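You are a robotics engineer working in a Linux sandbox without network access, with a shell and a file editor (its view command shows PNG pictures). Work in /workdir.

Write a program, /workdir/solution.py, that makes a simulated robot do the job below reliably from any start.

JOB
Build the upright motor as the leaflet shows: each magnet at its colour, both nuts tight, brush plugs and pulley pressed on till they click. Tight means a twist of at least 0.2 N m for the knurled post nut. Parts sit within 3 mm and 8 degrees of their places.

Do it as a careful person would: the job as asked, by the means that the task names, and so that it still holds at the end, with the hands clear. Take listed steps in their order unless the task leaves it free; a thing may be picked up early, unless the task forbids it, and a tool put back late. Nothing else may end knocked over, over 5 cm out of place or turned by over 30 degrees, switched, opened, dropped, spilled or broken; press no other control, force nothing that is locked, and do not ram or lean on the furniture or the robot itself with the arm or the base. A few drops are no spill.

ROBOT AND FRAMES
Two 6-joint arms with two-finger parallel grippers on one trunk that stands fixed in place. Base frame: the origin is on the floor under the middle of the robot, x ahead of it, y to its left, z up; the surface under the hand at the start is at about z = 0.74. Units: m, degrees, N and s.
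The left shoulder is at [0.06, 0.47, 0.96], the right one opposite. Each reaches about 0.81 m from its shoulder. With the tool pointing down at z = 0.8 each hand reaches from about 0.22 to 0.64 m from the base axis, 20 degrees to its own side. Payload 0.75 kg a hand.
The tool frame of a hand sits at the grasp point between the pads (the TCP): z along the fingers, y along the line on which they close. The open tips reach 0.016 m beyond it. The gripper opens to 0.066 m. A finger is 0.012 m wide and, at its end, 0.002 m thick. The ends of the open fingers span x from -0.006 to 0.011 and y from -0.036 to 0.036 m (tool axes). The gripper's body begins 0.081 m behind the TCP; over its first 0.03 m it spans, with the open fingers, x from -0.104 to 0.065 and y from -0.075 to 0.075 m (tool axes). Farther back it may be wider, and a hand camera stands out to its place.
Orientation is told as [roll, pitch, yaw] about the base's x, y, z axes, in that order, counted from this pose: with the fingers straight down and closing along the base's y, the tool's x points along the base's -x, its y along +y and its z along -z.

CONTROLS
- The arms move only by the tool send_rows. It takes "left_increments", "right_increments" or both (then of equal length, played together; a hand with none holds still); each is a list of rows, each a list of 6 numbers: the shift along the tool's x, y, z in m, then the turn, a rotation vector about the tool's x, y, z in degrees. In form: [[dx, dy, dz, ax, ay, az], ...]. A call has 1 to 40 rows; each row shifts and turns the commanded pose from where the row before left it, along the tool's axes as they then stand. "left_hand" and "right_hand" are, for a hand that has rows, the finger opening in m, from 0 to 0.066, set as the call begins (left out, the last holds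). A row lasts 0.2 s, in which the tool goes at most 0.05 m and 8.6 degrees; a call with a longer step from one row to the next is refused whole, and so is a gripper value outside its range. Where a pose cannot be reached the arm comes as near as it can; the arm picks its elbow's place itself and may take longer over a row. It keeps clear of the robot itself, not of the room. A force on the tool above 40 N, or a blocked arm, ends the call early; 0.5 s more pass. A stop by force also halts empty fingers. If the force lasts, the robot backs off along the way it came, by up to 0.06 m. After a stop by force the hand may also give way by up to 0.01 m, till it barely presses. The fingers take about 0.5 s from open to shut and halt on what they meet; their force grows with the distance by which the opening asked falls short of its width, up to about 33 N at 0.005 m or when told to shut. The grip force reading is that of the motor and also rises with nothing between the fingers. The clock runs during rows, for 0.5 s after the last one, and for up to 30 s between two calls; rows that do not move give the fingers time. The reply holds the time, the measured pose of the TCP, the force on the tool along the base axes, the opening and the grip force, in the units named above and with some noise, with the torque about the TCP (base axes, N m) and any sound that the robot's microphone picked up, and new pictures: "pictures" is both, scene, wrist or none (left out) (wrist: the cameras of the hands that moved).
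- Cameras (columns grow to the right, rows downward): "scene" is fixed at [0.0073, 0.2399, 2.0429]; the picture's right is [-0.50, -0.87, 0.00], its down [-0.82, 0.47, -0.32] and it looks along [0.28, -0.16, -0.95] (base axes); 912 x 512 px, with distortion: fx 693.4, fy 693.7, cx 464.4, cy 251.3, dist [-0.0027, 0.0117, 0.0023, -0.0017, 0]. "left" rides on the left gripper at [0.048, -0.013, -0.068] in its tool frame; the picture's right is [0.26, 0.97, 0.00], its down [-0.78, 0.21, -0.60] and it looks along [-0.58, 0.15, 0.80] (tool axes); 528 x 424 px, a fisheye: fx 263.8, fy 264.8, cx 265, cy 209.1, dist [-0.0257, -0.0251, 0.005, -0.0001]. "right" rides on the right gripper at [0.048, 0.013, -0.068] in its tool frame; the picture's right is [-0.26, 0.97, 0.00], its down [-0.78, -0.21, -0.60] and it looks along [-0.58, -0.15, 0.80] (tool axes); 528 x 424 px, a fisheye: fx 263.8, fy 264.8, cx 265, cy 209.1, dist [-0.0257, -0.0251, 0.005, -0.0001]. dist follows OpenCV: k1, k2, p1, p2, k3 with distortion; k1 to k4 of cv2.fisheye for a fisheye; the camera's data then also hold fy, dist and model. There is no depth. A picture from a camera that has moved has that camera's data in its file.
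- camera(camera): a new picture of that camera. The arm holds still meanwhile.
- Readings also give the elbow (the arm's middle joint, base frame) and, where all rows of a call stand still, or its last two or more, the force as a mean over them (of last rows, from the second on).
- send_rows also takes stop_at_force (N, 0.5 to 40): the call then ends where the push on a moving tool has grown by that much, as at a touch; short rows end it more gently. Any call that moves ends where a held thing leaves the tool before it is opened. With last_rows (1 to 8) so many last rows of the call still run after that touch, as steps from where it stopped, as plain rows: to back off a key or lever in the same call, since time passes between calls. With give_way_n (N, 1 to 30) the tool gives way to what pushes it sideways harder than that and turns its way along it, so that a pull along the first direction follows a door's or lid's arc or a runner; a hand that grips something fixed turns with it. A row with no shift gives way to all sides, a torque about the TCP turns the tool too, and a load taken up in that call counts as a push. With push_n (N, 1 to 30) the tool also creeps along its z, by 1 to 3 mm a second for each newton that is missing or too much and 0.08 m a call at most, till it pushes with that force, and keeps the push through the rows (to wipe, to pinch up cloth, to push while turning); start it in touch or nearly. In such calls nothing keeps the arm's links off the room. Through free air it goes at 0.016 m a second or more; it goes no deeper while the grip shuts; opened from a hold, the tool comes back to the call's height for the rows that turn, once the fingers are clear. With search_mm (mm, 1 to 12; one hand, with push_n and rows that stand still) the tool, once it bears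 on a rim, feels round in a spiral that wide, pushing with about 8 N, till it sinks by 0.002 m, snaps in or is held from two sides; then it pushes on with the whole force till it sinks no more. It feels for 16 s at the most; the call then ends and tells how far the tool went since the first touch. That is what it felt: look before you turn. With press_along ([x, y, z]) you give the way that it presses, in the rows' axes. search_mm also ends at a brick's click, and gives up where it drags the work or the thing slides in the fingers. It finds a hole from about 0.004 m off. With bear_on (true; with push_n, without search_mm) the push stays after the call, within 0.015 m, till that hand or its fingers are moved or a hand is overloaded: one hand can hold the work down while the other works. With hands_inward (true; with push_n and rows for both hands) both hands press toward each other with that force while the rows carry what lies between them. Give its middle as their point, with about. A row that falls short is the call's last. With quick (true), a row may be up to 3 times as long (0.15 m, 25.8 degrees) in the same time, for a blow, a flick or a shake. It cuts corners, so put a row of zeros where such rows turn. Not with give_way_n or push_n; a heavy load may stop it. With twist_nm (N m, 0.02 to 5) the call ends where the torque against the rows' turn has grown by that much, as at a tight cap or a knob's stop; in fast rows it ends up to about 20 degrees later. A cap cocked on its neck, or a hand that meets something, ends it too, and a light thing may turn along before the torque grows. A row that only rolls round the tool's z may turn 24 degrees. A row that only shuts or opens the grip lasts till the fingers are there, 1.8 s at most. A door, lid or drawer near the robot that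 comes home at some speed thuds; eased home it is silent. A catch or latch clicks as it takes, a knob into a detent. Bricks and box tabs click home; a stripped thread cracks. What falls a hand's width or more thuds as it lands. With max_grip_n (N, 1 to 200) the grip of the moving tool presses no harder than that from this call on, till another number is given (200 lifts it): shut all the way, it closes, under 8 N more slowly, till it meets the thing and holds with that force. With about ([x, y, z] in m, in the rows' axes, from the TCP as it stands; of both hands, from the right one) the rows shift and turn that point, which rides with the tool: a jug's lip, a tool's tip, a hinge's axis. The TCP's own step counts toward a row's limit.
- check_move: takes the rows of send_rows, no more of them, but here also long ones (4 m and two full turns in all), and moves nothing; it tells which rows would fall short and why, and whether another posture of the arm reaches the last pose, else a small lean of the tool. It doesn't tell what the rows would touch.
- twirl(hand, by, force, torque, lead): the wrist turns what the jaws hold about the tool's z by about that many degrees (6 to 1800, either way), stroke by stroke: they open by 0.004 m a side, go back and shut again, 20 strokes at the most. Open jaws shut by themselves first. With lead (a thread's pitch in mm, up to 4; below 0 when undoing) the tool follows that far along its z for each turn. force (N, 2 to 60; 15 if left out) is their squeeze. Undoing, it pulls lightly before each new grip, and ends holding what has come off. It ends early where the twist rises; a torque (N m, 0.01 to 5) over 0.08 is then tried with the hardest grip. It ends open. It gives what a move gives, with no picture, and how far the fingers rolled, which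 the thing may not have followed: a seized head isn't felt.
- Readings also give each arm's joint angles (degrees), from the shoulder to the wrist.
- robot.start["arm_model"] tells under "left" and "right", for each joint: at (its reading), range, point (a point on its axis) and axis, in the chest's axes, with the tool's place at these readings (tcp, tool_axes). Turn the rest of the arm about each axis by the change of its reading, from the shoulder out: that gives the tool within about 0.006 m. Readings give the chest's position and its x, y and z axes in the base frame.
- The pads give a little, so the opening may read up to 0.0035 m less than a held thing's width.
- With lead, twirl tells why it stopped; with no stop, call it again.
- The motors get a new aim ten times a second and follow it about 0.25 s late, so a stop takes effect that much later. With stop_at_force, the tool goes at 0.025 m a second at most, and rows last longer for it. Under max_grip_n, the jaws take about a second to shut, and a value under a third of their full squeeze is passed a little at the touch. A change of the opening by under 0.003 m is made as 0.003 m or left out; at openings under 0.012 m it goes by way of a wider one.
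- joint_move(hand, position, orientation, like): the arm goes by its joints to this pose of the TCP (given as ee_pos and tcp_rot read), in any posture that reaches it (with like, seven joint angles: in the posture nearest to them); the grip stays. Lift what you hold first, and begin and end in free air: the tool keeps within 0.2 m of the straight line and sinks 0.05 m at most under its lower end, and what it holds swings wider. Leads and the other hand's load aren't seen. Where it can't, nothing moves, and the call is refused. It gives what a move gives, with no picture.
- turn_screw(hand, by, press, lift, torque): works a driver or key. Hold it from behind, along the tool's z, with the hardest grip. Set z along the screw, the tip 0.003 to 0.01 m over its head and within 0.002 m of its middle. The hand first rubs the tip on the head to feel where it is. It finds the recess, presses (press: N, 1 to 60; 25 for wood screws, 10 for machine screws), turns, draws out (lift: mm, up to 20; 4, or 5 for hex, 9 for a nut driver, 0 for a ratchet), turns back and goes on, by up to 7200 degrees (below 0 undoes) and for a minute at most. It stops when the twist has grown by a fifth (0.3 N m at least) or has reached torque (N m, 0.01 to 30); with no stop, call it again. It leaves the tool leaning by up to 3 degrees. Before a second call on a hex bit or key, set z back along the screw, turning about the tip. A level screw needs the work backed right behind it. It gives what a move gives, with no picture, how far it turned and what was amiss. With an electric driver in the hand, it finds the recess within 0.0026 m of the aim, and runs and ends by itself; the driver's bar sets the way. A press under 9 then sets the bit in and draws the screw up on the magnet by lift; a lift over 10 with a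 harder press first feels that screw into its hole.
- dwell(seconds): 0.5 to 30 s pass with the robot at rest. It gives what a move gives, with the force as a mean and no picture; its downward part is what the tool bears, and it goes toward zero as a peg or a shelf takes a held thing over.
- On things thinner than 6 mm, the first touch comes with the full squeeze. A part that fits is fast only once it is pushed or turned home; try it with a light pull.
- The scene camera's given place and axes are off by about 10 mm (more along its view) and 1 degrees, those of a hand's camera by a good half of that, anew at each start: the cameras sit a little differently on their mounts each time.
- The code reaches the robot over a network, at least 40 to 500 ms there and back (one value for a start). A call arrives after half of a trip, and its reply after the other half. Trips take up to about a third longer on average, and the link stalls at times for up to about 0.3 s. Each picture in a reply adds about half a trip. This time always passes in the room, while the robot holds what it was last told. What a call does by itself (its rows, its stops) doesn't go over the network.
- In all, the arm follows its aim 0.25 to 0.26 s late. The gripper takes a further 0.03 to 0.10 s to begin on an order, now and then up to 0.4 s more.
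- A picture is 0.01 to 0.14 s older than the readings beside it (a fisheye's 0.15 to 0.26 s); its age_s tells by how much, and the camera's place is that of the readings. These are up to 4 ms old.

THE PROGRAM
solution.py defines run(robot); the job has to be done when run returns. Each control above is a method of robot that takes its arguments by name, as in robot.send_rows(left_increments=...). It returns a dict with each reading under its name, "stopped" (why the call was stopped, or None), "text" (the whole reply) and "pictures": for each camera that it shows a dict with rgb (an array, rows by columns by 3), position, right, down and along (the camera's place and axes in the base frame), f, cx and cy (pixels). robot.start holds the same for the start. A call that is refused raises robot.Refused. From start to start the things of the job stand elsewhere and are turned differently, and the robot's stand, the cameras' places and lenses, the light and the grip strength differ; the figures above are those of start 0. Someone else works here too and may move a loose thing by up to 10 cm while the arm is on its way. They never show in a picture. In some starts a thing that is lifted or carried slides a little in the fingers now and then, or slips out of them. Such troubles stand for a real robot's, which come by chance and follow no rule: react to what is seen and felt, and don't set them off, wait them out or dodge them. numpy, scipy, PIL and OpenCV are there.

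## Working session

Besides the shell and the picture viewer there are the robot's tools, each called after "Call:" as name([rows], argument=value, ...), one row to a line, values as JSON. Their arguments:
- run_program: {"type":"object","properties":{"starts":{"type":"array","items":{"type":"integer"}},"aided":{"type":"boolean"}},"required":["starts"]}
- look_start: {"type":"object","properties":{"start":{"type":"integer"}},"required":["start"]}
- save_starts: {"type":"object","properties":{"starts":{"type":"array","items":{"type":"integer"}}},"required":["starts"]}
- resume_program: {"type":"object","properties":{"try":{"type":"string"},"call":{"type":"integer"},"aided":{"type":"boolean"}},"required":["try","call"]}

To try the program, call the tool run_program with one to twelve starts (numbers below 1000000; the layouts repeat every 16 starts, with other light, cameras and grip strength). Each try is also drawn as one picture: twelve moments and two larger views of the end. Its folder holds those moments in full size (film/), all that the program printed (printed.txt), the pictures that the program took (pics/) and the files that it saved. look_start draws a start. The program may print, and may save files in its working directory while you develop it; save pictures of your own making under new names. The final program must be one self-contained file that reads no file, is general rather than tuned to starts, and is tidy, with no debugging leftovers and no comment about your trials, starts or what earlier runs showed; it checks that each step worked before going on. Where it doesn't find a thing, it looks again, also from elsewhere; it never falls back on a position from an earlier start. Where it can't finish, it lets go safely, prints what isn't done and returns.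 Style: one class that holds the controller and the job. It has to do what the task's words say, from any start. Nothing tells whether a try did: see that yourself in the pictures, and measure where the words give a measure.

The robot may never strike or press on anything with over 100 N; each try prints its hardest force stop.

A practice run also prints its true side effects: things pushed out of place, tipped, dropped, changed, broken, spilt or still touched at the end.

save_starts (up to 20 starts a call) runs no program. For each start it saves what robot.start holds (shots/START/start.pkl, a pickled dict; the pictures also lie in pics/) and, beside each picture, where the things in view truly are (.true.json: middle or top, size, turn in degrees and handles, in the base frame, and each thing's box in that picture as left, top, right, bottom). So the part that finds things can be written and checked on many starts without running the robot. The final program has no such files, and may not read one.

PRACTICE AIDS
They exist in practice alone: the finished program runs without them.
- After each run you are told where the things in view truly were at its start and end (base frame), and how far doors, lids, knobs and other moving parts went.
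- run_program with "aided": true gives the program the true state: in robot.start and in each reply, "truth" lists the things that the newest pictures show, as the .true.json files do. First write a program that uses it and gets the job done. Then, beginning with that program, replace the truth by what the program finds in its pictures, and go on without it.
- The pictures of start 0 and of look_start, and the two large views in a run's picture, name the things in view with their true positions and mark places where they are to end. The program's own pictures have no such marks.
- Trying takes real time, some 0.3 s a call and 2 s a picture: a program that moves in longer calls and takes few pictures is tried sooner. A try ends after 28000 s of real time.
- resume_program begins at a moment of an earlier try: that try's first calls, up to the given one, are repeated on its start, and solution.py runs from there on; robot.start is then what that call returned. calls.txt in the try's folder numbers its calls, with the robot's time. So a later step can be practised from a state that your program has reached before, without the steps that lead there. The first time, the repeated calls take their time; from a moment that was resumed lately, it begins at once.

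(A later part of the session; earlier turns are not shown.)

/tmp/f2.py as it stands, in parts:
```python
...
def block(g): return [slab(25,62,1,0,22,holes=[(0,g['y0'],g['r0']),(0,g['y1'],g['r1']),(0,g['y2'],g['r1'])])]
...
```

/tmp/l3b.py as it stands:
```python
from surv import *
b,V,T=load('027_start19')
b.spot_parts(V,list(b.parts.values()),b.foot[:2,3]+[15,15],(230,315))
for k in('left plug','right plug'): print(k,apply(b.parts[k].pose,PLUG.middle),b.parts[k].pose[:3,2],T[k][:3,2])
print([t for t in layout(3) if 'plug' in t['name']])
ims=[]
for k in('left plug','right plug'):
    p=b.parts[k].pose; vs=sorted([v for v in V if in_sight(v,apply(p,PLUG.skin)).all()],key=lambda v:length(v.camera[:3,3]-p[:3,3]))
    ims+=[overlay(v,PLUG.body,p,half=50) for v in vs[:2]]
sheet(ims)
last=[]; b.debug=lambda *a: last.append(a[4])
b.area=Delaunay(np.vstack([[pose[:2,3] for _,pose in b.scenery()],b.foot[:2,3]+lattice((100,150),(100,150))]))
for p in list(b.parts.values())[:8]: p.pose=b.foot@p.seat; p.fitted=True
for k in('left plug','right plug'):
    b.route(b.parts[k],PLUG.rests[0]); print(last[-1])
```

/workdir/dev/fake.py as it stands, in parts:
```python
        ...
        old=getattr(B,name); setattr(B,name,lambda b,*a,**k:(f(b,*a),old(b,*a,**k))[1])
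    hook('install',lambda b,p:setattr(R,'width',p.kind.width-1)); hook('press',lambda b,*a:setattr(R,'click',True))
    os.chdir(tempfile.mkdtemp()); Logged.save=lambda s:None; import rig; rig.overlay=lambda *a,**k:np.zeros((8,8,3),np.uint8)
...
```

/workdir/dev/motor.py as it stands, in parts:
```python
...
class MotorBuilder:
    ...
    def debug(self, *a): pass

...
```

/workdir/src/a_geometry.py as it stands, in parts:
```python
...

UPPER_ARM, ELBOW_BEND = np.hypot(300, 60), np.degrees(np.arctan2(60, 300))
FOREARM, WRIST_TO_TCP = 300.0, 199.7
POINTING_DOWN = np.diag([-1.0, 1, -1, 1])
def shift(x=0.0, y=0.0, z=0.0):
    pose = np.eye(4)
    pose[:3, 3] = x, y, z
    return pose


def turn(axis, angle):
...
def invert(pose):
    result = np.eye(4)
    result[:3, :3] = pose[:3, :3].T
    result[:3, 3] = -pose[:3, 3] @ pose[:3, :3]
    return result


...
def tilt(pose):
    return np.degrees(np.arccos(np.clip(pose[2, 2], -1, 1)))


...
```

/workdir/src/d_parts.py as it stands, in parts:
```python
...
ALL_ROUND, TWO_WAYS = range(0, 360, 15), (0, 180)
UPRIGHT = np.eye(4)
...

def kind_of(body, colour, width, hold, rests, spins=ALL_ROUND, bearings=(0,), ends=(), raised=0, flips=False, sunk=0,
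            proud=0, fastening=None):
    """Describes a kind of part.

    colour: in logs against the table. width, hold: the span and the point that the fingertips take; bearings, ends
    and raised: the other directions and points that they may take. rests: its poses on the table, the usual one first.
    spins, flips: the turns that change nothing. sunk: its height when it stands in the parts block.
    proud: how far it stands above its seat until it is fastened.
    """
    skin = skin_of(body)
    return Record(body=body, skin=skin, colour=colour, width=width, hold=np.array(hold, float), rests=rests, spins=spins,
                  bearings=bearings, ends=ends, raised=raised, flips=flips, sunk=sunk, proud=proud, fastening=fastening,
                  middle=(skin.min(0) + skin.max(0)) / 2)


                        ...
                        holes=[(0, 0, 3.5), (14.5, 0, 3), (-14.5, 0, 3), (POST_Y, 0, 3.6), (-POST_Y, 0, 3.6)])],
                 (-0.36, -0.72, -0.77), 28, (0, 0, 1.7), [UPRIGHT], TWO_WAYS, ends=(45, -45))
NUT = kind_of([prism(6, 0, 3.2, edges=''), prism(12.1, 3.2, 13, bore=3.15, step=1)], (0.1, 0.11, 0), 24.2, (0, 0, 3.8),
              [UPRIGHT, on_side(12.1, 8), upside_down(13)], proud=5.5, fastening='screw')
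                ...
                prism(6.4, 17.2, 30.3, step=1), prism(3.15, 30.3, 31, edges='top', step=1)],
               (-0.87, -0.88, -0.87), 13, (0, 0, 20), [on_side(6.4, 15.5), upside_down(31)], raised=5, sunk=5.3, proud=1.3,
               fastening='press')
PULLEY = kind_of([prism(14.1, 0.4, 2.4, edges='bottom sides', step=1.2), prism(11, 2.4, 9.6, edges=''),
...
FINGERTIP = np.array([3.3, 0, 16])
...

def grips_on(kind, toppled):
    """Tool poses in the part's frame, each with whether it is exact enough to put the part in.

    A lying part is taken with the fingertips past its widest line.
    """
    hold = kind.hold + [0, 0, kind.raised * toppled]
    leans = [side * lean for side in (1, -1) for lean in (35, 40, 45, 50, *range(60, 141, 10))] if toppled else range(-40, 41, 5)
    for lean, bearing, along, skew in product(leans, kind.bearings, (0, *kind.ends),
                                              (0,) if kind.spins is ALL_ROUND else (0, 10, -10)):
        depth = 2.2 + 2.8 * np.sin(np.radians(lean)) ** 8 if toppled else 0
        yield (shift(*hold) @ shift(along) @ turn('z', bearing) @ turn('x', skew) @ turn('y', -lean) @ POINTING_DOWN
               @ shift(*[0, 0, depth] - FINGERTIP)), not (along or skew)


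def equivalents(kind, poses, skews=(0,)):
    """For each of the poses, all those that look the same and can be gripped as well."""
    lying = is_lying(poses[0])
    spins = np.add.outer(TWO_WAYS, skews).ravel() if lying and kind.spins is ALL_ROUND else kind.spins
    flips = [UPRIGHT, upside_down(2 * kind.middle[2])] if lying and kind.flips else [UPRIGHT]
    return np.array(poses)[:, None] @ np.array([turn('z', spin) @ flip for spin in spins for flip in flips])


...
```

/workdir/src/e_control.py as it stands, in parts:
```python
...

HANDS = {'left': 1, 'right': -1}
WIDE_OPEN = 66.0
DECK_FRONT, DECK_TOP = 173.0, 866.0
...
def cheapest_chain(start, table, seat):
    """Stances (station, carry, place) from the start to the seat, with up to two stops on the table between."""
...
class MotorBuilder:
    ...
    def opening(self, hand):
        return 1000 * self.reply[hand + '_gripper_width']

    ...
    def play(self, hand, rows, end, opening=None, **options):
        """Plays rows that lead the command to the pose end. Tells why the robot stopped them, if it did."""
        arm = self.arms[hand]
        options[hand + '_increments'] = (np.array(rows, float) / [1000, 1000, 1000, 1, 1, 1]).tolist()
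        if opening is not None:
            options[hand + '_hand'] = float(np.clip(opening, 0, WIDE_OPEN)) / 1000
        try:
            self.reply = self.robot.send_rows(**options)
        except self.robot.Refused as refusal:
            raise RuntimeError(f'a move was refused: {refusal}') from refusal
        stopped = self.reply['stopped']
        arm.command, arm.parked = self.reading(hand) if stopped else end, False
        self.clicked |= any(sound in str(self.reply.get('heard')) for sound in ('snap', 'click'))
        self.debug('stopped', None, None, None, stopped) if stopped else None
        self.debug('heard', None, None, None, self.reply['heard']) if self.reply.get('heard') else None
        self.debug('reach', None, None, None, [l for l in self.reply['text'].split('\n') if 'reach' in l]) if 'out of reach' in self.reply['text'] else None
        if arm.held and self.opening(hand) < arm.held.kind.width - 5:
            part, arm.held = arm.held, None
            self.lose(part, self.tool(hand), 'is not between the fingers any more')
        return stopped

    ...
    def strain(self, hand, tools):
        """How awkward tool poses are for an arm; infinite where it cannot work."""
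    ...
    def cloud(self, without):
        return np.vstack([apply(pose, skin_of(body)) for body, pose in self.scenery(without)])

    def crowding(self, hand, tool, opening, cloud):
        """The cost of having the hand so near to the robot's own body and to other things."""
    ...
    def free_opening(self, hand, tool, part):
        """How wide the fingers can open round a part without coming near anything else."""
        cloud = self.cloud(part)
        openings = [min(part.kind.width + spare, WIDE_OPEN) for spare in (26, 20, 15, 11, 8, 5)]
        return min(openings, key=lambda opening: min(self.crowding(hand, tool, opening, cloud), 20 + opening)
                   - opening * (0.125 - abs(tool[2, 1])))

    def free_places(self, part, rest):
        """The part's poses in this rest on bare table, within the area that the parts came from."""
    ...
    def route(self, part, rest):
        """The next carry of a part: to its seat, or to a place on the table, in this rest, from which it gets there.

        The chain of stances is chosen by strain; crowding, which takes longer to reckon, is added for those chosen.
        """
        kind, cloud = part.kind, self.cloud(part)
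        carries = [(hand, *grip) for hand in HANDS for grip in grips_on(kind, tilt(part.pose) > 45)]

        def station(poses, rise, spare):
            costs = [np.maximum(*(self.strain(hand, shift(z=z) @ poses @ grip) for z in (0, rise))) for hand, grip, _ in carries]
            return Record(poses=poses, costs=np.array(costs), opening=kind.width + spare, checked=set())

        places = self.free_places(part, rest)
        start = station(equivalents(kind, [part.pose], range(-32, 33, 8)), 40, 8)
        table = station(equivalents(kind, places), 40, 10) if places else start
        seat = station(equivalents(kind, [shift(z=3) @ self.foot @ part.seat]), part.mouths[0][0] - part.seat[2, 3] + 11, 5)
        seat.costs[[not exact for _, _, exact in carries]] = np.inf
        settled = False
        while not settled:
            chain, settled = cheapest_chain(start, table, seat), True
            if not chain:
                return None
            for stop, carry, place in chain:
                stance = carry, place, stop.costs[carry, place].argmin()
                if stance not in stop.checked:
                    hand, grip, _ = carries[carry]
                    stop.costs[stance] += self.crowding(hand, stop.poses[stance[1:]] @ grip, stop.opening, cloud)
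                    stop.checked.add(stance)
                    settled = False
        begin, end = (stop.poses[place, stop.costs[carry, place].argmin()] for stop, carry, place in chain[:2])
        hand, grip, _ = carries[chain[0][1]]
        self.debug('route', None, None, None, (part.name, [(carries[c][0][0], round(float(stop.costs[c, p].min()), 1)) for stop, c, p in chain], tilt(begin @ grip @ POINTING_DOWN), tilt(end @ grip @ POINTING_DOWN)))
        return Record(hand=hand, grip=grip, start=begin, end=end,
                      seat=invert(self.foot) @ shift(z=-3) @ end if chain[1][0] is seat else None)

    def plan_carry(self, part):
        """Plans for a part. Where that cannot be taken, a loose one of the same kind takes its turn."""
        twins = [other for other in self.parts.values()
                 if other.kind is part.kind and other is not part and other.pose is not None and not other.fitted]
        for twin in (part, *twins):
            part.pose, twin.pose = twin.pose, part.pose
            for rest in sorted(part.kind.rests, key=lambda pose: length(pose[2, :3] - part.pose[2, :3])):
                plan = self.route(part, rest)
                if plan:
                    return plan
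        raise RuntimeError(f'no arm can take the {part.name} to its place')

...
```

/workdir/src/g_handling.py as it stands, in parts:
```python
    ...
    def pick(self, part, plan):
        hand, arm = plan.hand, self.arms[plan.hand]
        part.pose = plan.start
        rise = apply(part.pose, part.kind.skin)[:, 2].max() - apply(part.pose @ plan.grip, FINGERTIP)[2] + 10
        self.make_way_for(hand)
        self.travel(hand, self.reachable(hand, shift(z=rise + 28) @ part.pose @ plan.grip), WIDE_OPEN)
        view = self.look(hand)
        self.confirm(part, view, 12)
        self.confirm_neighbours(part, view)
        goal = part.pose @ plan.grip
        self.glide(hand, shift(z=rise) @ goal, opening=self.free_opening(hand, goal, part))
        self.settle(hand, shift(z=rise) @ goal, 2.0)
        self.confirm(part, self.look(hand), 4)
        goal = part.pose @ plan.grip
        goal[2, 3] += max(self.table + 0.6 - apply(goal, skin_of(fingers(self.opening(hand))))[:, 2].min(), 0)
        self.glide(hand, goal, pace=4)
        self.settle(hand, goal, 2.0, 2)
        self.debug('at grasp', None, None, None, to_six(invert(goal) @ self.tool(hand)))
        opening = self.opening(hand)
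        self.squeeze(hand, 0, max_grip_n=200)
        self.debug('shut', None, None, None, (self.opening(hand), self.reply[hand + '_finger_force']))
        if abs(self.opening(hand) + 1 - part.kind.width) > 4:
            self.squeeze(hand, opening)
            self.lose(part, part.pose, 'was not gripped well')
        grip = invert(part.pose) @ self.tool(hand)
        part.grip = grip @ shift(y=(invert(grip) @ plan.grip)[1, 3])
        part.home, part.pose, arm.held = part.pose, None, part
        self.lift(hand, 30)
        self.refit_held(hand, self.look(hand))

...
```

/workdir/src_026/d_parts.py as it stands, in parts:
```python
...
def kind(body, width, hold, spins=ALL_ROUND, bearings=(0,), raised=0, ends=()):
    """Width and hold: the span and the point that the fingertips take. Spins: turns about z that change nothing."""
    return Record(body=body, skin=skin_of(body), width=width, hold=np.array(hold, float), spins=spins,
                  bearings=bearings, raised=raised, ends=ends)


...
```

View /workdir/v/a.png

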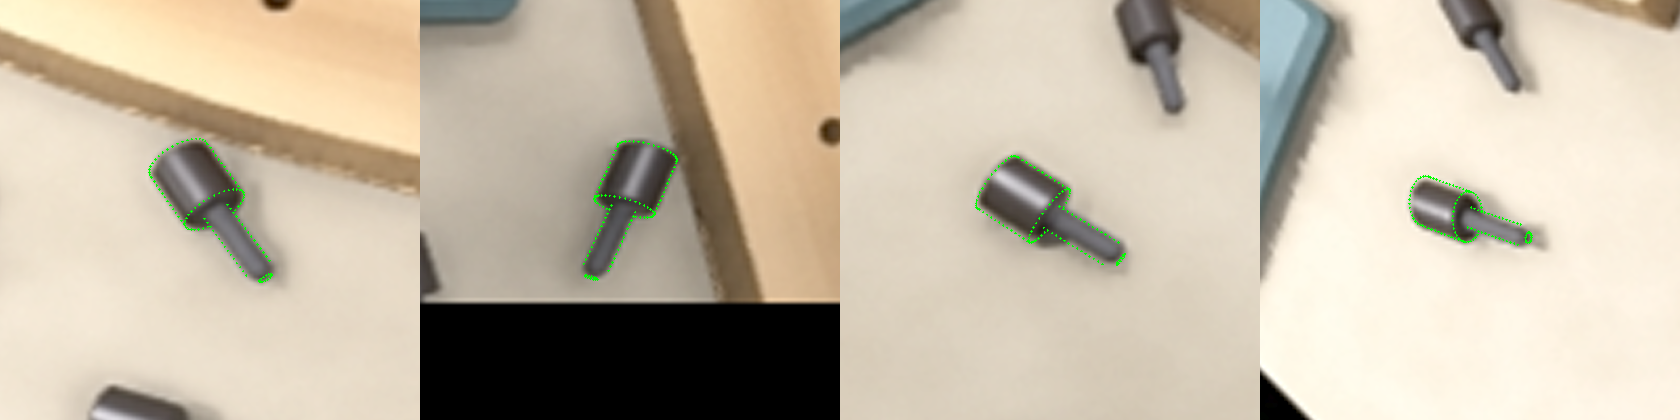

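```bash
cd /workdir && python3 - <<'EOF'
import re
def sub(f,a,b,n=1):
    s=open(f).read(); assert s.count(a)>=1,(f,a); assert n==0 or s.count(a)==n,(f,a,s.count(a)); open(f,'w').write(s.replace(a,b))
f='src/d_parts.py'
sub(f,"bearings=(0,), ends=(), raised=0, flips=False, sunk=0,\n            proud=0, fastening=None)","bearings=(0,), raised=0, spare_holds=(), flips=False,\n            sunk=0, proud=0, fastening=None)")
sub(f,"""    colour: in logs against the table. width, hold: the span and the point that the fingertips take; bearings, ends
    and raised: the other directions and points that they may take. rests: its poses on the table, the usual one first.
    spins, flips: the turns that change nothing. sunk: its height when it stands in the parts block.
    proud: how far it stands above its seat until it is fastened.
""","""    colour: in logs against the table. width, hold, bearings: the span, the point and the directions that the
    fingertips take; on a lying part the point is raised. spare_holds: widths and points that will do to move it about.
    rests: its poses on the table, the usual one first. spins, flips: the turns that change nothing.
    sunk: its height when it stands in the parts block. proud: how far it stands above its seat until it is fastened.
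""")
sub(f,"bearings=bearings, ends=ends, raised=raised, flips=flips, sunk=sunk, proud=proud, fastening=fastening,\n                  middle=","bearings=bearings, raised=raised, spare_holds=spare_holds, flips=flips, sunk=sunk, proud=proud,\n                  fastening=fastening, middle=")
sub(f,"[UPRIGHT], TWO_WAYS, ends=(45, -45))","[UPRIGHT], TWO_WAYS,\n                 spare_holds=[(28, (45, 0, 1.7)), (28, (-45, 0, 1.7))])")
sub(f,"raised=5, sunk=5.3, proud=1.3,\n               fastening='press')","raised=5,\n               spare_holds=[(5.1, (0, 0, 9))], sunk=5.3, proud=1.3, fastening='press')")
s=open(f).read(); a=s.index("def grips_on"); b=s.index("def equivalents")
s=s[:a]+'''def carries_for(kind, toppled):
    """The ways to hold a part: hand, tool pose in the part's frame, width, and whether that will do to put it in.

    A lying part is taken with the fingertips past its widest line.
    """
    holds = [(kind.width, kind.hold + [0, 0, kind.raised * toppled]), *kind.spare_holds]
    leans = [side * lean for side in (1, -1) for lean in (35, 40, 45, 50, *range(60, 141, 10))] if toppled else range(-40, 41, 5)
    skews = (0,) if kind.spins is ALL_ROUND else (0, 10, -10)
    for hand, lean, bearing, hold, skew in product(HANDS, leans, kind.bearings, holds, skews):
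        depth = 2.2 + 2.8 * np.sin(np.radians(lean)) ** 8 if toppled else 0
        grip = (shift(*hold[1]) @ turn('z', bearing) @ turn('x', skew) @ turn('y', -lean) @ POINTING_DOWN
                @ shift(*[0, 0, depth] - FINGERTIP))
        yield Record(hand=hand, grip=grip, width=hold[0], exact=hold is holds[0] and not skew)


'''+s[b:]
open(f,'w').write(s)
sub('src/a_geometry.py',"UPPER_ARM, ELBOW_BEND =","HANDS = {'left': 1, 'right': -1}\nUPPER_ARM, ELBOW_BEND =")
f='src/e_control.py'
sub(f,"HANDS = {'left': 1, 'right': -1}\n","")
sub(f,"self.opening(hand) < arm.held.kind.width - 5:","self.opening(hand) < max(arm.held.width - 5, 1):")
sub(f,"min(part.kind.width + spare, WIDE_OPEN)","min(part.width + spare, WIDE_OPEN)")
s=open(f).read(); a=s.index("        kind, cloud = part.kind, self.cloud(part)\n        carries"); b=s.index("    def plan_carry")
s=s[:a]+'''        kind, cloud = part.kind, self.cloud(part)
        carries = list(carries_for(kind, tilt(part.pose) > 45))

        def station(poses, rise, spare, inexact):
            costs = [np.maximum(*(self.strain(carry.hand, shift(z=z) @ poses @ carry.grip) for z in (0, rise)))
                     + (0 if carry.exact else inexact) for carry in carries]
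            return Record(poses=poses, costs=np.array(costs), spare=spare, checked=set())

        places = self.free_places(part, rest)
        start = station(equivalents(kind, [part.pose], range(-32, 33, 8)), 40, 8, 1)
        table = station(equivalents(kind, places), 40, 10, 1) if places else start
        seat = station(equivalents(kind, [shift(z=3) @ self.foot @ part.seat]), part.mouths[0][0] - part.seat[2, 3] + 11,
                       5, np.inf)
        settled = False
        while not settled:
            chain, settled = cheapest_chain(start, table, seat), True
            if not chain:
                return None
            for stop, i, place in chain:
                stance, carry = (i, place, stop.costs[i, place].argmin()), carries[i]
                if stance not in stop.checked:
                    tool = stop.poses[stance[1:]] @ carry.grip
                    stop.costs[stance] += self.crowding(carry.hand, tool, carry.width + stop.spare, cloud)
                    stop.checked.add(stance)
                    settled = False
        plan = carries[chain[0][1]]
        plan.start, plan.end = (stop.poses[place, stop.costs[i, place].argmin()] for stop, i, place in chain[:2])
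        plan.seat = invert(self.foot) @ shift(z=-3) @ plan.end if chain[1][0] is seat else None
        self.debug('route', None, None, None, (part.name, [(carries[c].hand[0], round(float(stop.costs[c, p].min()), 1)) for stop, c, p in chain], tilt(plan.start @ plan.grip @ POINTING_DOWN), tilt(plan.end @ plan.grip @ POINTING_DOWN), plan.width))
        return plan

'''+s[b:]
open(f,'w').write(s)
f='src/g_handling.py'
sub(f,"part.pose = plan.start\n","part.pose, part.width = plan.start, plan.width\n")
sub(f,"abs(self.opening(hand) + 1 - part.kind.width) > 4","abs(self.opening(hand) + 1 - part.width) > min(4, part.width / 2 + 0.5)")
EOF
./build; sed -i "s/hook('install',lambda b,p:setattr(R,'width',p.kind.width-1))/hook('pick',lambda b,p,plan:setattr(R,'width',plan.width-1))/" dev/fake.py; ./py /tmp/l3b.py; ./py dev/fake.py 3; ./py dev/fake.py 13;  ./py dev/fake.py 1; grep -h "shut\|MISH" runs/026_start0/debug.txt | head -20
```

```text
left plug [520.66 -53.07 747.1 ] [0.48 0.88 0.  ] [ 0.87 -0.49  0.  ]
right plug [477.84 -69.46 747.25] [-0.22  0.98 -0.  ] [-0.22  0.98  0.  ]
[{'name': 'black brush plug', 'centre': [0.512, -0.05, 0.746], 'size': [0.013, 0.013, 0.031], 'yaw': 151.0, 'tilt': 90, 'foot_top_z': [0.737, 0.755], 'box': [146, 196, 155, 205]}, {'name': 'black brush plug', 'centre': [0.47, -0.067, 0.746], 'size': [0.013, 0.013, 0.031], 'yaw': -77.0, 'tilt': 90, 'foot_top_z': [0.74, 0.753]}]
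('left plug', [('r', 2.4), ('r', 2.1), ('r', 2.0), ('r', 3.9)], np.float64(21.479751389298098), np.float64(19.999999999999993), 5.1)
('right plug', [('r', 0.9), ('r', 0.1), ('l', 3.3), ('l', 3.3)], np.float64(9.999941291581935), np.float64(10.000000000000012), 13)
The motor is built.
time 1042.6000000000013 calls 417
calls 416 time 1043 /tmp/tmpg8n3buid
The motor is built.
time 996.4000000000018 calls 407
calls 406 time 996 /tmp/tmp6batzzua
The motor is built.
time 898.8000000000015 calls 376
calls 375 time 899 /tmp/tmp4cblsv7t
46 shut 56.9 33.1
106 # MISHAP the ring does not go in
115 shut 35.5 33.1
130 # MISHAP the red magnet slipped out of the fingers
136 shut 35.5 33.1
168 shut 35.0 33.1
195 shut 13.2 33.2
221 shut 27.4 32.5
247 shut 23.3 33.0
351 shut 23.3 32.8
553 shut 11.5 32.9
610 shut 11.5 33.2
665 shut 26.2 32.9
```

Call:
run_program(starts=[0,19,13,1], aided=true)

```text
start 0: the program ran to its end; ended at 431 s after 150 calls; force stops 0; side effects: none; picture: runs/028_start0/film.png
truly, at the start (base frame, m): steel yoke ring middle [0.431, 0.235, 0.756], turned 164.0 degrees; red magnet middle [0.285, 0.132, 0.759], turned 174.0 degrees; blue magnet middle [0.29, 0.217, 0.759], turned -110.0 degrees; copper armature middle [0.4, -0.154, 0.789], turned 65.0 degrees; white thrust collar middle [0.383, -0.1, 0.744], turned -161.0 degrees; brown bearing bridge middle [0.582, 0.254, 0.744], turned -86.0 degrees; knurled post nut middle [0.24, -0.024, 0.746], turned -50.0 degrees; knurled post nut middle [0.289, -0.122, 0.746], turned 43.0 degrees; black brush plug middle [0.552, 0.074, 0.746], turned 16.0 degrees; black brush plug middle [0.405, -0.055, 0.746], turned 123.0 degrees; yellow drive pulley middle [0.454, -0.106, 0.746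], turned -49.0 degrees; motor foot middle [0.4, 0.06, 0.786], turned -90.0 degrees; blue mailer right inner wall middle [0.377, 0.386, 0.741], turned to 0.0 degrees (shut 90.0, open 0.0); drilled parts block middle [0.535, -0.04, 0.751], turned -90.0 degrees; blue mailer right wall top middle [0.377, 0.42, 0.741], turned to 0.0 degrees (shut 90.0, open 0.0); blue mailer right outer wall middle [0.377, 0.455, 0.741], turned to 0.0 degrees (shut 90.0, open 0.0)
truly, at the end (base frame, m): steel yoke ring middle [0.4, 0.061, 0.77], turned 143.0 degrees; red magnet middle [0.258, 0.132, 0.746], turned 83.0 degrees; blue magnet middle [0.29, 0.217, 0.759], turned -110.0 degrees; copper armature middle [0.4, -0.154, 0.789], turned 65.0 degrees; white thrust collar middle [0.383, -0.1, 0.744], turned -161.0 degrees; brown bearing bridge middle [0.582, 0.254, 0.744], turned -86.0 degrees; knurled post nut middle [0.24, -0.024, 0.746], turned -50.0 degrees; knurled post nut middle [0.289, -0.122, 0.746], turned 43.0 degrees; black brush plug middle [0.552, 0.074, 0.746], turned 16.0 degrees; black brush plug middle [0.405, -0.055, 0.746], turned 123.0 degrees; yellow drive pulley middle [0.454, -0.106, 0.746], turned -49.0 degrees; blue mailer right front ear middle [0.285, 0.463, 0.741], turned to -0.0 degrees (shut 90.0, open 0.0); blue mailer right wall top middle [0.377, 0.42, 0.741], turned to 0.0 degrees (shut 90.0, open 0.0); blue mailer right inner wall middle [0.377, 0.386, 0.741], turned to 0.0 degrees (shut 90.0, open 0.0); blue mailer right outer wall middle [0.377, 0.455, 0.741], turned to 0.0 degrees (shut 90.0, open 0.0); blue mailer right back ear middle [0.469, 0.463, 0.741], turned to 0.0 degrees (shut 90.0, open 0.0)
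truly, parts that move: blue mailer right inner wall turns from 90 (shut) to 0 (open) degrees: 0 at the start, 0 to 0 on the way, 0 at the end; blue mailer right wall top turns from 90 (shut) to 0 (open) degrees: 0 at the start, 0 to 0 on the way, 0 at the end; blue mailer right outer wall turns from 90 (shut) to 0 (open) degrees: 0 at the start, 0 to 0 on the way, 0 at the end; blue mailer right front ear turns from 90 (shut) to 0 (open) degrees: -0 at the start, -0 to -0 on the way, -0 at the end; blue mailer right back ear turns from 90 (shut) to 0 (open) degrees: 0 at the start, 0 to 0 on the way, 0 at the end; blue mailer right lid wing turns from 90 (shut) to 0 (open) degrees: 0 at the start, 0 to 0 on the way, 0 at the end
red magnet: the red magnet does not go in
red magnet: the red magnet is not where it was
red magnet: no arm can take the red magnet to its place
red magnet: no arm can take the red magnet to its place
red magnet: no arm can take the red magnet to its place
red magnet: no arm can take the red magnet to its place
Not done: red magnet, blue magnet, armature, collar, bridge, left nut, right nut, left plug, right plug, pulley
time 430.8 calls 151

start 19: the program ran to its end; ended at 2171 s after 859 calls; force stops 1, the hardest at 42 N; side effects: none; picture: runs/028_start19/film.png
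truly, at the start (base frame, m): steel yoke ring middle [0.33, 0.095, 0.756], turned 106.0 degrees; red magnet middle [0.369, 0.251, 0.759], turned -68.0 degrees; blue magnet middle [0.432, 0.161, 0.759], turned -71.0 degrees; copper armature middle [0.427, 0.267, 0.789], turned -91.0 degrees; white thrust collar middle [0.32, 0.011, 0.744], turned -51.0 degrees; brown bearing bridge middle [0.568, 0.235, 0.744], turned -121.0 degrees; knurled post nut middle [0.388, -0.074, 0.746], turned 125.0 degrees; knurled post nut middle [0.337, -0.056, 0.746], turned -14.0 degrees; black brush plug middle [0.512, -0.05, 0.746], turned 151.0 degrees; black brush plug middle [0.47, -0.067, 0.746], turned -77.0 degrees; yellow drive pulley middle [0.339, -0.154, 0.746], turned -6.0 degrees; motor foot middle [0.45, 0.06, 0.786], turned -90.0 degrees; drilled parts block middle [0.552, -0.028, 0.751], turned -82.0 degrees; blue mailer right inner wall middle [0.427, 0.386, 0.741], turned to 0.0 degrees (shut 90.0, open 0.0); blue mailer right wall top middle [0.427, 0.42, 0.741], turned to 0.0 degrees (shut 90.0, open 0.0); blue mailer right front ear middle [0.335, 0.463, 0.741], turned to -0.0 degrees (shut 90.0, open 0.0)
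truly, at the end (base frame, m): steel yoke ring middle [0.465, 0.072, 0.77], turned 106.0 degrees; red magnet middle [0.466, 0.089, 0.776], turned 87.0 degrees; blue magnet middle [0.464, 0.053, 0.776], turned -97.0 degrees; copper armature middle [0.465, 0.071, 0.804], turned -172.0 degrees; brown bearing bridge middle [0.465, 0.071, 0.819], turned 86.0 degrees; knurled post nut middle [0.468, 0.117, 0.829], turned 131.0 degrees; knurled post nut middle [0.463, 0.026, 0.829], turned -112.0 degrees; black brush plug middle [0.466, 0.085, 0.822], turned -138.0 degrees; black brush plug middle [0.464, 0.057, 0.822], turned -165.0 degrees; yellow drive pulley middle [0.465, 0.071, 0.846], turned -31.0 degrees; blue mailer right front ear middle [0.335, 0.463, 0.741], turned to -0.0 degrees (shut 90.0, open 0.0); blue mailer right wall top middle [0.427, 0.42, 0.741], turned to 0.0 degrees (shut 90.0, open 0.0); blue mailer right inner wall middle [0.427, 0.386, 0.741], turned to 0.0 degrees (shut 90.0, open 0.0); blue mailer right outer wall middle [0.427, 0.455, 0.741], turned to 0.0 degrees (shut 90.0, open 0.0); blue mailer front wall middle [0.334, 0.595, 0.741], turned to 0.0 degrees (shut 90.0, open 0.0); blue mailer middle [0.427, 0.595, 0.741], turned -90.0 degrees
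truly, parts that move: blue mailer right inner wall turns from 90 (shut) to 0 (open) degrees: 0 at the start, 0 to 0 on the way, 0 at the end; blue mailer right wall top turns from 90 (shut) to 0 (open) degrees: 0 at the start, 0 to 0 on the way, 0 at the end; blue mailer right front ear turns from 90 (shut) to 0 (open) degrees: -0 at the start, -0 to -0 on the way, -0 at the end; blue mailer right outer wall turns from 90 (shut) to 0 (open) degrees: 0 at the start, 0 to 0 on the way, 0 at the end; blue mailer front wall turns from 90 (shut) to 0 (open) degrees: 0 at the start, 0 to 0 on the way, 0 at the end; blue mailer right back ear turns from 90 (shut) to 0 (open) degrees: 0 at the start, 0 to 0 on the way, 0 at the end; blue mailer right lid wing turns from 90 (shut) to 0 (open) degrees: 0 at the start, 0 to 0 on the way, 0 at the end
left nut: the left nut was out of sight
right nut: the right nut is not where it was
The motor is built.
time 2170.6 calls 860

start 13: the program ran to its end; ended at 352 s after 125 calls; force stops 0; side effects: none; picture: runs/028_start13/film.png
truly, at the start (base frame, m): steel yoke ring middle [0.481, 0.305, 0.756], turned 70.0 degrees; red magnet middle [0.411, 0.301, 0.759], turned -25.0 degrees; blue magnet middle [0.383, 0.246, 0.759], turned 140.0 degrees; copper armature middle [0.442, 0.219, 0.789], turned 11.0 degrees; white thrust collar middle [0.434, 0.006, 0.744], turned -47.0 degrees; brown bearing bridge middle [0.636, 0.235, 0.744], turned -106.0 degrees; knurled post nut middle [0.408, 0.079, 0.746], turned -29.0 degrees; knurled post nut middle [0.426, -0.046, 0.746], turned -65.0 degrees; black brush plug middle [0.492, 0.002, 0.746], turned -137.0 degrees; black brush plug middle [0.662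, -0.088, 0.746], turned -25.0 degrees; yellow drive pulley middle [0.506, -0.063, 0.746], turned -150.0 degrees; motor foot middle [0.5, 0.11, 0.786], turned -90.0 degrees; blue mailer right inner wall middle [0.477, 0.436, 0.741], turned to 0.0 degrees (shut 90.0, open 0.0); blue mailer right wall top middle [0.477, 0.47, 0.741], turned to 0.0 degrees (shut 90.0, open 0.0); blue mailer right outer wall middle [0.477, 0.505, 0.741], turned to 0.0 degrees (shut 90.0, open 0.0); blue mailer right front ear middle [0.385, 0.513, 0.741], turned to -0.0 degrees (shut 90.0, open 0.0)
truly, at the end (base frame, m): steel yoke ring middle [0.499, 0.11, 0.77], turned 36.0 degrees; red magnet middle [0.484, 0.105, 0.781], turned -162.0 degrees; blue magnet middle [0.383, 0.246, 0.759], turned 140.0 degrees; copper armature middle [0.442, 0.219, 0.789], turned 11.0 degrees; white thrust collar middle [0.434, 0.006, 0.744], turned -47.0 degrees; brown bearing bridge middle [0.636, 0.235, 0.744], turned -106.0 degrees; knurled post nut middle [0.408, 0.079, 0.746], turned -29.0 degrees; knurled post nut middle [0.426, -0.046, 0.746], turned -65.0 degrees; black brush plug middle [0.492, 0.002, 0.746], turned -137.0 degrees; black brush plug middle [0.662, -0.088, 0.746], turned -25.0 degrees; yellow drive pulley middle [0.506, -0.063, 0.746], turned -150.0 degrees; blue mailer right front ear middle [0.385, 0.513, 0.741], turned to -0.0 degrees (shut 90.0, open 0.0); blue mailer right inner wall middle [0.477, 0.436, 0.741], turned to 0.0 degrees (shut 90.0, open 0.0); blue mailer right wall top middle [0.477, 0.47, 0.741], turned to 0.0 degrees (shut 90.0, open 0.0); blue mailer right outer wall middle [0.477, 0.505, 0.741], turned to 0.0 degrees (shut 90.0, open 0.0); blue mailer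 front wall middle [0.384, 0.645, 0.741], turned to 0.0 degrees (shut 90.0, open 0.0)
truly, parts that move: blue mailer right inner wall turns from 90 (shut) to 0 (open) degrees: 0 at the start, 0 to 0 on the way, 0 at the end; blue mailer right wall top turns from 90 (shut) to 0 (open) degrees: 0 at the start, 0 to 0 on the way, 0 at the end; blue mailer right outer wall turns from 90 (shut) to 0 (open) degrees: 0 at the start, 0 to 0 on the way, 0 at the end; blue mailer right front ear turns from 90 (shut) to 0 (open) degrees: -0 at the start, -0 to -0 on the way, -0 at the end; blue mailer front wall turns from 90 (shut) to 0 (open) degrees: 0 at the start, 0 to 0 on the way, 0 at the end; blue mailer right back ear turns from 90 (shut) to 0 (open) degrees: 0 at the start, 0 to 0 on the way, 0 at the end; blue mailer right lid wing turns from 90 (shut) to 0 (open) degrees: 0 at the start, 0 to 0 on the way, 0 at the end
red magnet: the red magnet is not between the fingers any more
red magnet: no arm can take the red magnet to its place
red magnet: no arm can take the red magnet to its place
red magnet: no arm can take the red magnet to its place
red magnet: no arm can take the red magnet to its place
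red magnet: no arm can take the red magnet to its place
Not done: red magnet, blue magnet, armature, collar, bridge, left nut, right nut, left plug, right plug, pulley
time 351.6 calls 126

start 1: the program ran to its end; ended at 922 s after 317 calls; force stops 0; side effects: none; picture: runs/028_start1/film.png
truly, at the start (base frame, m): steel yoke ring middle [0.58, 0.232, 0.756], turned 121.0 degrees; red magnet middle [0.427, 0.123, 0.759], turned -6.0 degrees; blue magnet middle [0.359, 0.124, 0.759], turned -163.0 degrees; copper armature middle [0.626, 0.103, 0.789], turned 138.0 degrees; white thrust collar middle [0.402, -0.092, 0.744], turned 176.0 degrees; brown bearing bridge middle [0.342, 0.006, 0.744], turned -86.0 degrees; knurled post nut middle [0.345, -0.098, 0.746], turned 29.0 degrees; knurled post nut middle [0.385, -0.148, 0.746], turned -160.0 degrees; black brush plug middle [0.605, -0.185, 0.746], turned -48.0 degrees; black brush plug middle [0.459, -0.092, 0.746], turned 155.0 degrees; yellow drive pulley middle [0.556, -0.091, 0.746], turned -134.0 degrees; motor foot middle [0.5, 0.01, 0.786], turned -90.0 degrees; blue mailer right inner wall middle [0.477, 0.336, 0.741], turned to 0.0 degrees (shut 90.0, open 0.0); blue mailer right wall top middle [0.477, 0.37, 0.741], turned to 0.0 degrees (shut 90.0, open 0.0); blue mailer right front ear middle [0.385, 0.413, 0.741], turned to -0.0 degrees (shut 90.0, open 0.0); blue mailer right outer wall middle [0.477, 0.405, 0.741], turned to 0.0 degrees (shut 90.0, open 0.0)
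truly, at the end (base frame, m): steel yoke ring middle [0.485, 0.035, 0.77], turned 143.0 degrees; red magnet middle [0.484, 0.035, 0.773], turned 149.0 degrees; blue magnet middle [0.359, 0.124, 0.759], turned -163.0 degrees; copper armature middle [0.626, 0.103, 0.789], turned 138.0 degrees; white thrust collar middle [0.402, -0.092, 0.744], turned 176.0 degrees; brown bearing bridge middle [0.342, 0.006, 0.744], turned -86.0 degrees; knurled post nut middle [0.345, -0.098, 0.746], turned 29.0 degrees; knurled post nut middle [0.385, -0.148, 0.746], turned -160.0 degrees; black brush plug middle [0.605, -0.185, 0.746], turned -48.0 degrees; black brush plug middle [0.459, -0.092, 0.746], turned 155.0 degrees; yellow drive pulley middle [0.556, -0.091, 0.746], turned -134.0 degrees; blue mailer right front ear middle [0.385, 0.413, 0.741], turned to -0.0 degrees (shut 90.0, open 0.0); blue mailer front wall middle [0.384, 0.545, 0.741], turned to 0.0 degrees (shut 90.0, open 0.0); blue mailer right outer wall middle [0.477, 0.405, 0.741], turned to 0.0 degrees (shut 90.0, open 0.0); blue mailer right wall top middle [0.477, 0.37, 0.741], turned to 0.0 degrees (shut 90.0, open 0.0); blue mailer right inner wall middle [0.477, 0.336, 0.741], turned to 0.0 degrees (shut 90.0, open 0.0)
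truly, parts that move: blue mailer right inner wall turns from 90 (shut) to 0 (open) degrees: 0 at the start, 0 to 0 on the way, 0 at the end; blue mailer right wall top turns from 90 (shut) to 0 (open) degrees: 0 at the start, 0 to 0 on the way, 0 at the end; blue mailer right front ear turns from 90 (shut) to 0 (open) degrees: -0 at the start, -0 to -0 on the way, -0 at the end; blue mailer right outer wall turns from 90 (shut) to 0 (open) degrees: 0 at the start, 0 to 0 on the way, 0 at the end; blue mailer front wall turns from 90 (shut) to 0 (open) degrees: 0 at the start, 0 to 0 on the way, 0 at the end; blue mailer right back ear turns from 90 (shut) to 0 (open) degrees: 0 at the start, 0 to 0 on the way, 0 at the end; blue mailer right lid wing turns from 90 (shut) to 0 (open) degrees: 0 at the start, 0 to 0 on the way, 0 at the end
red magnet: the red magnet is not between the fingers any more
red magnet: the red magnet is nowhere to be seen
red magnet: the red magnet is nowhere to be seen
red magnet: the motor foot is not seen in one place from all sides
red magnet: the motor foot is not seen in one place from all sides
red magnet: the motor foot is not seen in one place from all sides
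Not done: red magnet, blue magnet, armature, collar, bridge, left nut, right nut, left plug, right plug, pulley
time 921.8 calls 318
```

```bash
cd /workdir; grep -v "calibrate\|spotted\|neighbour" runs/028_start0/debug.txt | cut -c1-200 | head -90
```

```text
3 spot sup 0.82 n 240 right
26 spot sup 0.83 n 373 left
46 route ring [('l', 0.0), ('l', 0.0)] 0.0 0.0 58
48 rest sup 0.66 n 263 ring [ 0.95 -0.57 -1.22 -0.    0.   -0.  ]
50 rest sup 0.78 n 267 ring [ 0.44  0.05 -0.8  -0.    0.   -0.  ]
53 unsettled [ 0.09 -0.52  0.11 -0.16  0.28  0.21]
53 at grasp [ 0.02 -0.58  0.13 -0.16  0.28  0.21]
54 shut 56.9 32.5
56 held sup 0.78 n 276 [ 0.16  0.2   0.22 -0.29  0.13  0.29] loose [0.15 0.22 0.38] slide -0.35
59 held sup 0.88 n 276 [ 0.02  0.03  0.04  0.31 -0.03 -0.31] loose [0.02 0.03 0.1 ] slide -0.06
59 foot sup 0.75 n 449 [ 0.41 -0.94  0.92  0.01  0.   -0.12]
61 held sup 0.88 n 276 [ 0.01  0.02  0.01  0.04 -0.06 -0.04] loose [ 0.01  0.02 -0.  ] slide -0.01
61 foot sup 0.72 n 462 [ 0.11 -0.   -0.09 -0.   -0.03  0.06]
62 peck 23.43 [0. 0.] [ 0.24  0.05 -4.44] [1.4, -2.4, 0.5]
63 lower 11.63 [ 0.95 -1.    2.17] [1.0, -0.7, 4.7]
64 held sup 0.84 n 197 [ 0.04  0.01  0.03  0.2   0.87 -0.19] loose [ 0.05  0.01 -0.01] slide -0.08
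64 bedded [ 1.21  0.23 -1.09 -0.49  0.45  0.08]
67 foot sup 0.73 n 529 [ 0.05 -0.21  0.27 -0.    0.02 -0.  ]
67 placed sup 0.90 n 193 [ 0.28 -0.41 -1.3   0.4   0.98 -0.  ]
67 DONE ring t=214 [('steel yok', [400, 60, 770], 134.0, 0), ('brown bea', [582, 254, 744], -86.0, 0), ('motor foo', [400, 60, 786], -90.0, 0)]
67 route red magnet [('l', 0.1), ('l', 0.8)] 0.0 0.01 37.4
70 rest sup 0.86 n 104 red magnet [ 0.44  0.24 -0.15 -0.    0.   -0.83]
72 rest sup 0.89 n 116 red magnet [-0.58  0.44 -0.38 -0.    0.    0.66]
73 at grasp [-0.69  0.75 -1.41 -0.13  0.08  0.18]
74 shut 35.5 33.1
76 held sup 0.92 n 102 [-0.12  0.04  0.08 -0.52 -0.95 -0.54] loose [0.02 0.24 1.78] slide -0.58
81 held sup 0.83 n 103 [-0.12 -0.12  0.01 -0.41  0.47 -0.89] loose [-0.1  -0.1   0.11] slide 0.12
81 foot sup 0.81 n 291 [-0.41  0.54 -0.82  0.   -0.04  0.15]
81 host sup 0.71 n 141 ring [ 0.44 -0.67 -0.76  0.01  0.   -0.  ]
84 held sup 0.79 n 103 [ 0.02  0.05 -0.   -0.08  0.17  0.05] loose [ 0.01  0.04 -0.14] slide 0.02
84 foot sup 0.82 n 283 [-0.04 -0.11 -0.03  0.02  0.01 -0.01]
84 host sup 0.72 n 147 ring [ 0.35 -0.48 -0.77  0.01  0.   -0.  ]
85 peck 46.05 [0. 0.] [ 0.51 -0.1  -4.56] [-0.2, -0.5, 1.8]
86 lower 25.85 [-0.1   0.1  -1.99] [-0.6, 0.1, 0.7]
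87 peck 22.85 [0. 0.] [ 1.51 -0.56  0.61] [0.4, -0.9, 10.6]
88 peck 22.85 [0. 0.] [0.42 0.63 0.31] [-0.4, 1.1, 11.5]
89 peck 22.85 [-0.3 -0.6] [ 0.55 -0.45  0.6 ] [-0.5, -1.1, 10.1]
90 peck 22.85 [-0.6  0. ] [0.04 0.45 0.39] [-2.0, 2.1, 12.4]
91 peck 22.85 [-0.3 -1.2] [ 0.42 -0.34  0.38] [-1.8, 1.2, 10.7]
92 peck 22.85 [-0.6 -1.2] [-0.22 -1.22  0.25] [-1.8, 1.8, 11.5]
93 peck 22.85 [-0.6  1.2] [-1.03 -0.56  0.37] [-1.4, 0.7, 10.7]
94 peck 22.85 [-0.6  1.5] [-1.42  0.43 -0.08] [-1.2, 0.8, 12.3]
95 peck 22.85 [-0.3  1.8] [-0.6   1.19 -0.06] [-1.7, 0.8, 13.1]
99 held sup 0.82 n 98 [-0.65  0.21  0.03 -1.04 -7.09 -1.6 ] loose [-0.55  0.39  1.22] slide 0.47
99 foot sup 0.84 n 313 [-0.01  0.14  0.06 -0.01 -0.    0.01]
99 host sup 0.69 n 145 ring [-0.15 -0.06 -0.82  0.01  0.   -0.  ]
103 held sup 0.80 n 98 [-0.03 -0.04  0.   -0.49 -0.07 -0.36] loose [-0.04  0.01  0.26] slide -0.04
103 foot sup 0.76 n 299 [ 0.   -0.25 -0.07 -0.01  0.   -0.02]
103 host sup 0.76 n 141 ring [-0.37  0.26 -0.82  0.01  0.   -0.  ]
104 peck 46.05 [ 0.  -0.3] [ 0.44 -0.53 -3.94] [0.5, -1.3, 1.2]
105 lower 25.85 [-0.25 -0.15 -0.3 ] [1.3, 0.4, 1.6]
106 peck 22.85 [0. 0.] [ 0.11 -0.83  0.23] [-1.1, 2.2, 10.5]
107 peck 22.85 [0.  0.9] [-0.23  0.52  0.06] [-2.0, 2.2, 10.6]
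108 peck 22.85 [0.  1.8] [-0.25  0.84  0.14] [-0.7, 0.9, 12.3]
109 peck 22.85 [1.2 0. ] [ 0.5  -0.78  0.56] [-0.8, 0.6, 11.7]
110 peck 22.85 [0.3 2.1] [ 0.26  2.5  -0.28] [-1.8, 1.8, 12.1]
111 peck 22.85 [-0.3 -2.1] [-0.02 -1.55  0.27] [-1.6, 1.4, 13.0]
112 peck 22.85 [1.2 0.9] [ 0.75  0.67 -0.14] [-1.2, 0.5, 13.4]
113 peck 22.85 [-1.5 -0.3] [-0.17 -1.07 -0.03] [-1.5, 0.1, 12.7]
114 peck 22.85 [-1.5  0. ] [-1.26 -0.36 -0.21] [-1.9, -0.8, 14.1]
117 held sup 0.75 n 103 [ 0.77  0.64  3.88  0.05  5.78 -2.79] loose [1.01 1.17 6.47] slide -4.4
117 foot sup 0.78 n 285 [-0.2  -0.28  0.02 -0.01 -0.   -0.06]
117 host sup 0.73 n 135 ring [-0.44  0.21 -0.72  0.01  0.   -0.  ]
120 held sup 0.70 n 98 [-0.48 -0.27 -0.04 -0.39 -9.34 -1.56] loose [-0.54 -0.37 -3.08] slide 1.84
120 foot sup 0.76 n 332 [ 0.19  0.52 -0.11 -0.   -0.    0.09]
120 host sup 0.72 n 148 ring [-0.58 -0.12 -0.72  0.01 -0.   -0.  ]
123 held sup 0.80 n 97 [-0.09 -0.27 -2.28 -0.44 -0.75 -0.26] loose [-0.12 -0.42 -4.21] slide 2.35
123 foot sup 0.75 n 312 [-0.18  0.06  0.    0.01  0.   -0.05]
123 host sup 0.72 n 133 ring [-0.72  0.09 -0.73  0.01 -0.   -0.  ]
124 peck 45.96 [-0.3  0.3] [ 0.39 -1.13 -5.01] [0.9, -0.1, 1.4]
125 lower 25.76 [-0.63 -0.76  0.16] [1.8, -1.6, 1.9]
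126 peck 22.76 [0. 0.] [-0.01 -0.04 -5.38] [1.6, -0.7, 1.2]
127 lower 13.56 [ 0.31 -0.24  2.23] [1.5, -1.4, 6.3]
128 held sup 0.68 n 80 [-0.75  0.24 -0.03 -1.43 -9.67 -0.52] loose [-0.81  0.24 -0.8 ] slide 1.69
128 bedded [-6.2  -0.68  3.09 -0.02 10.93  1.32]
129 lower 11.56 [ 0.84 -6.68  8.24] [3.4, -6.6, 13.3]
130 held sup 0.77 n 77 [-0.18  0.11 -0.02 -0.3  -0.16 -0.05] loose [ 0.02  0.23 -0.01] slide -0.03
130 bedded [-6.96 -1.08  3.41 -0.85 11.93  1.13]
130 MISHAP the red magnet does not go in
132 held sup 0.97 n 78 [-0.5  -0.11  0.   -1.56 -4.42  0.54] loose [-0.47 -0.14 -0.04] slide 0.59
135 set down [-3.87  2.8  -1.59  0.49  0.58  0.11]
137 route red magnet [('l', 0.1), ('l', 0.9)] 0.0 0.04 37.4
140 rest sup 0.13 n 102 red magnet [ 5.38  6.86  0.    0.    0.   -3.33]
140 MISHAP the red magnet is not where it was
149 MISHAP no arm can take the red magnet to its place
149 MISHAP no arm can take the red magnet to its place
149 MISHAP no arm can take the red magnet to its place
149 MISHAP no arm can take the red magnet to its place
```

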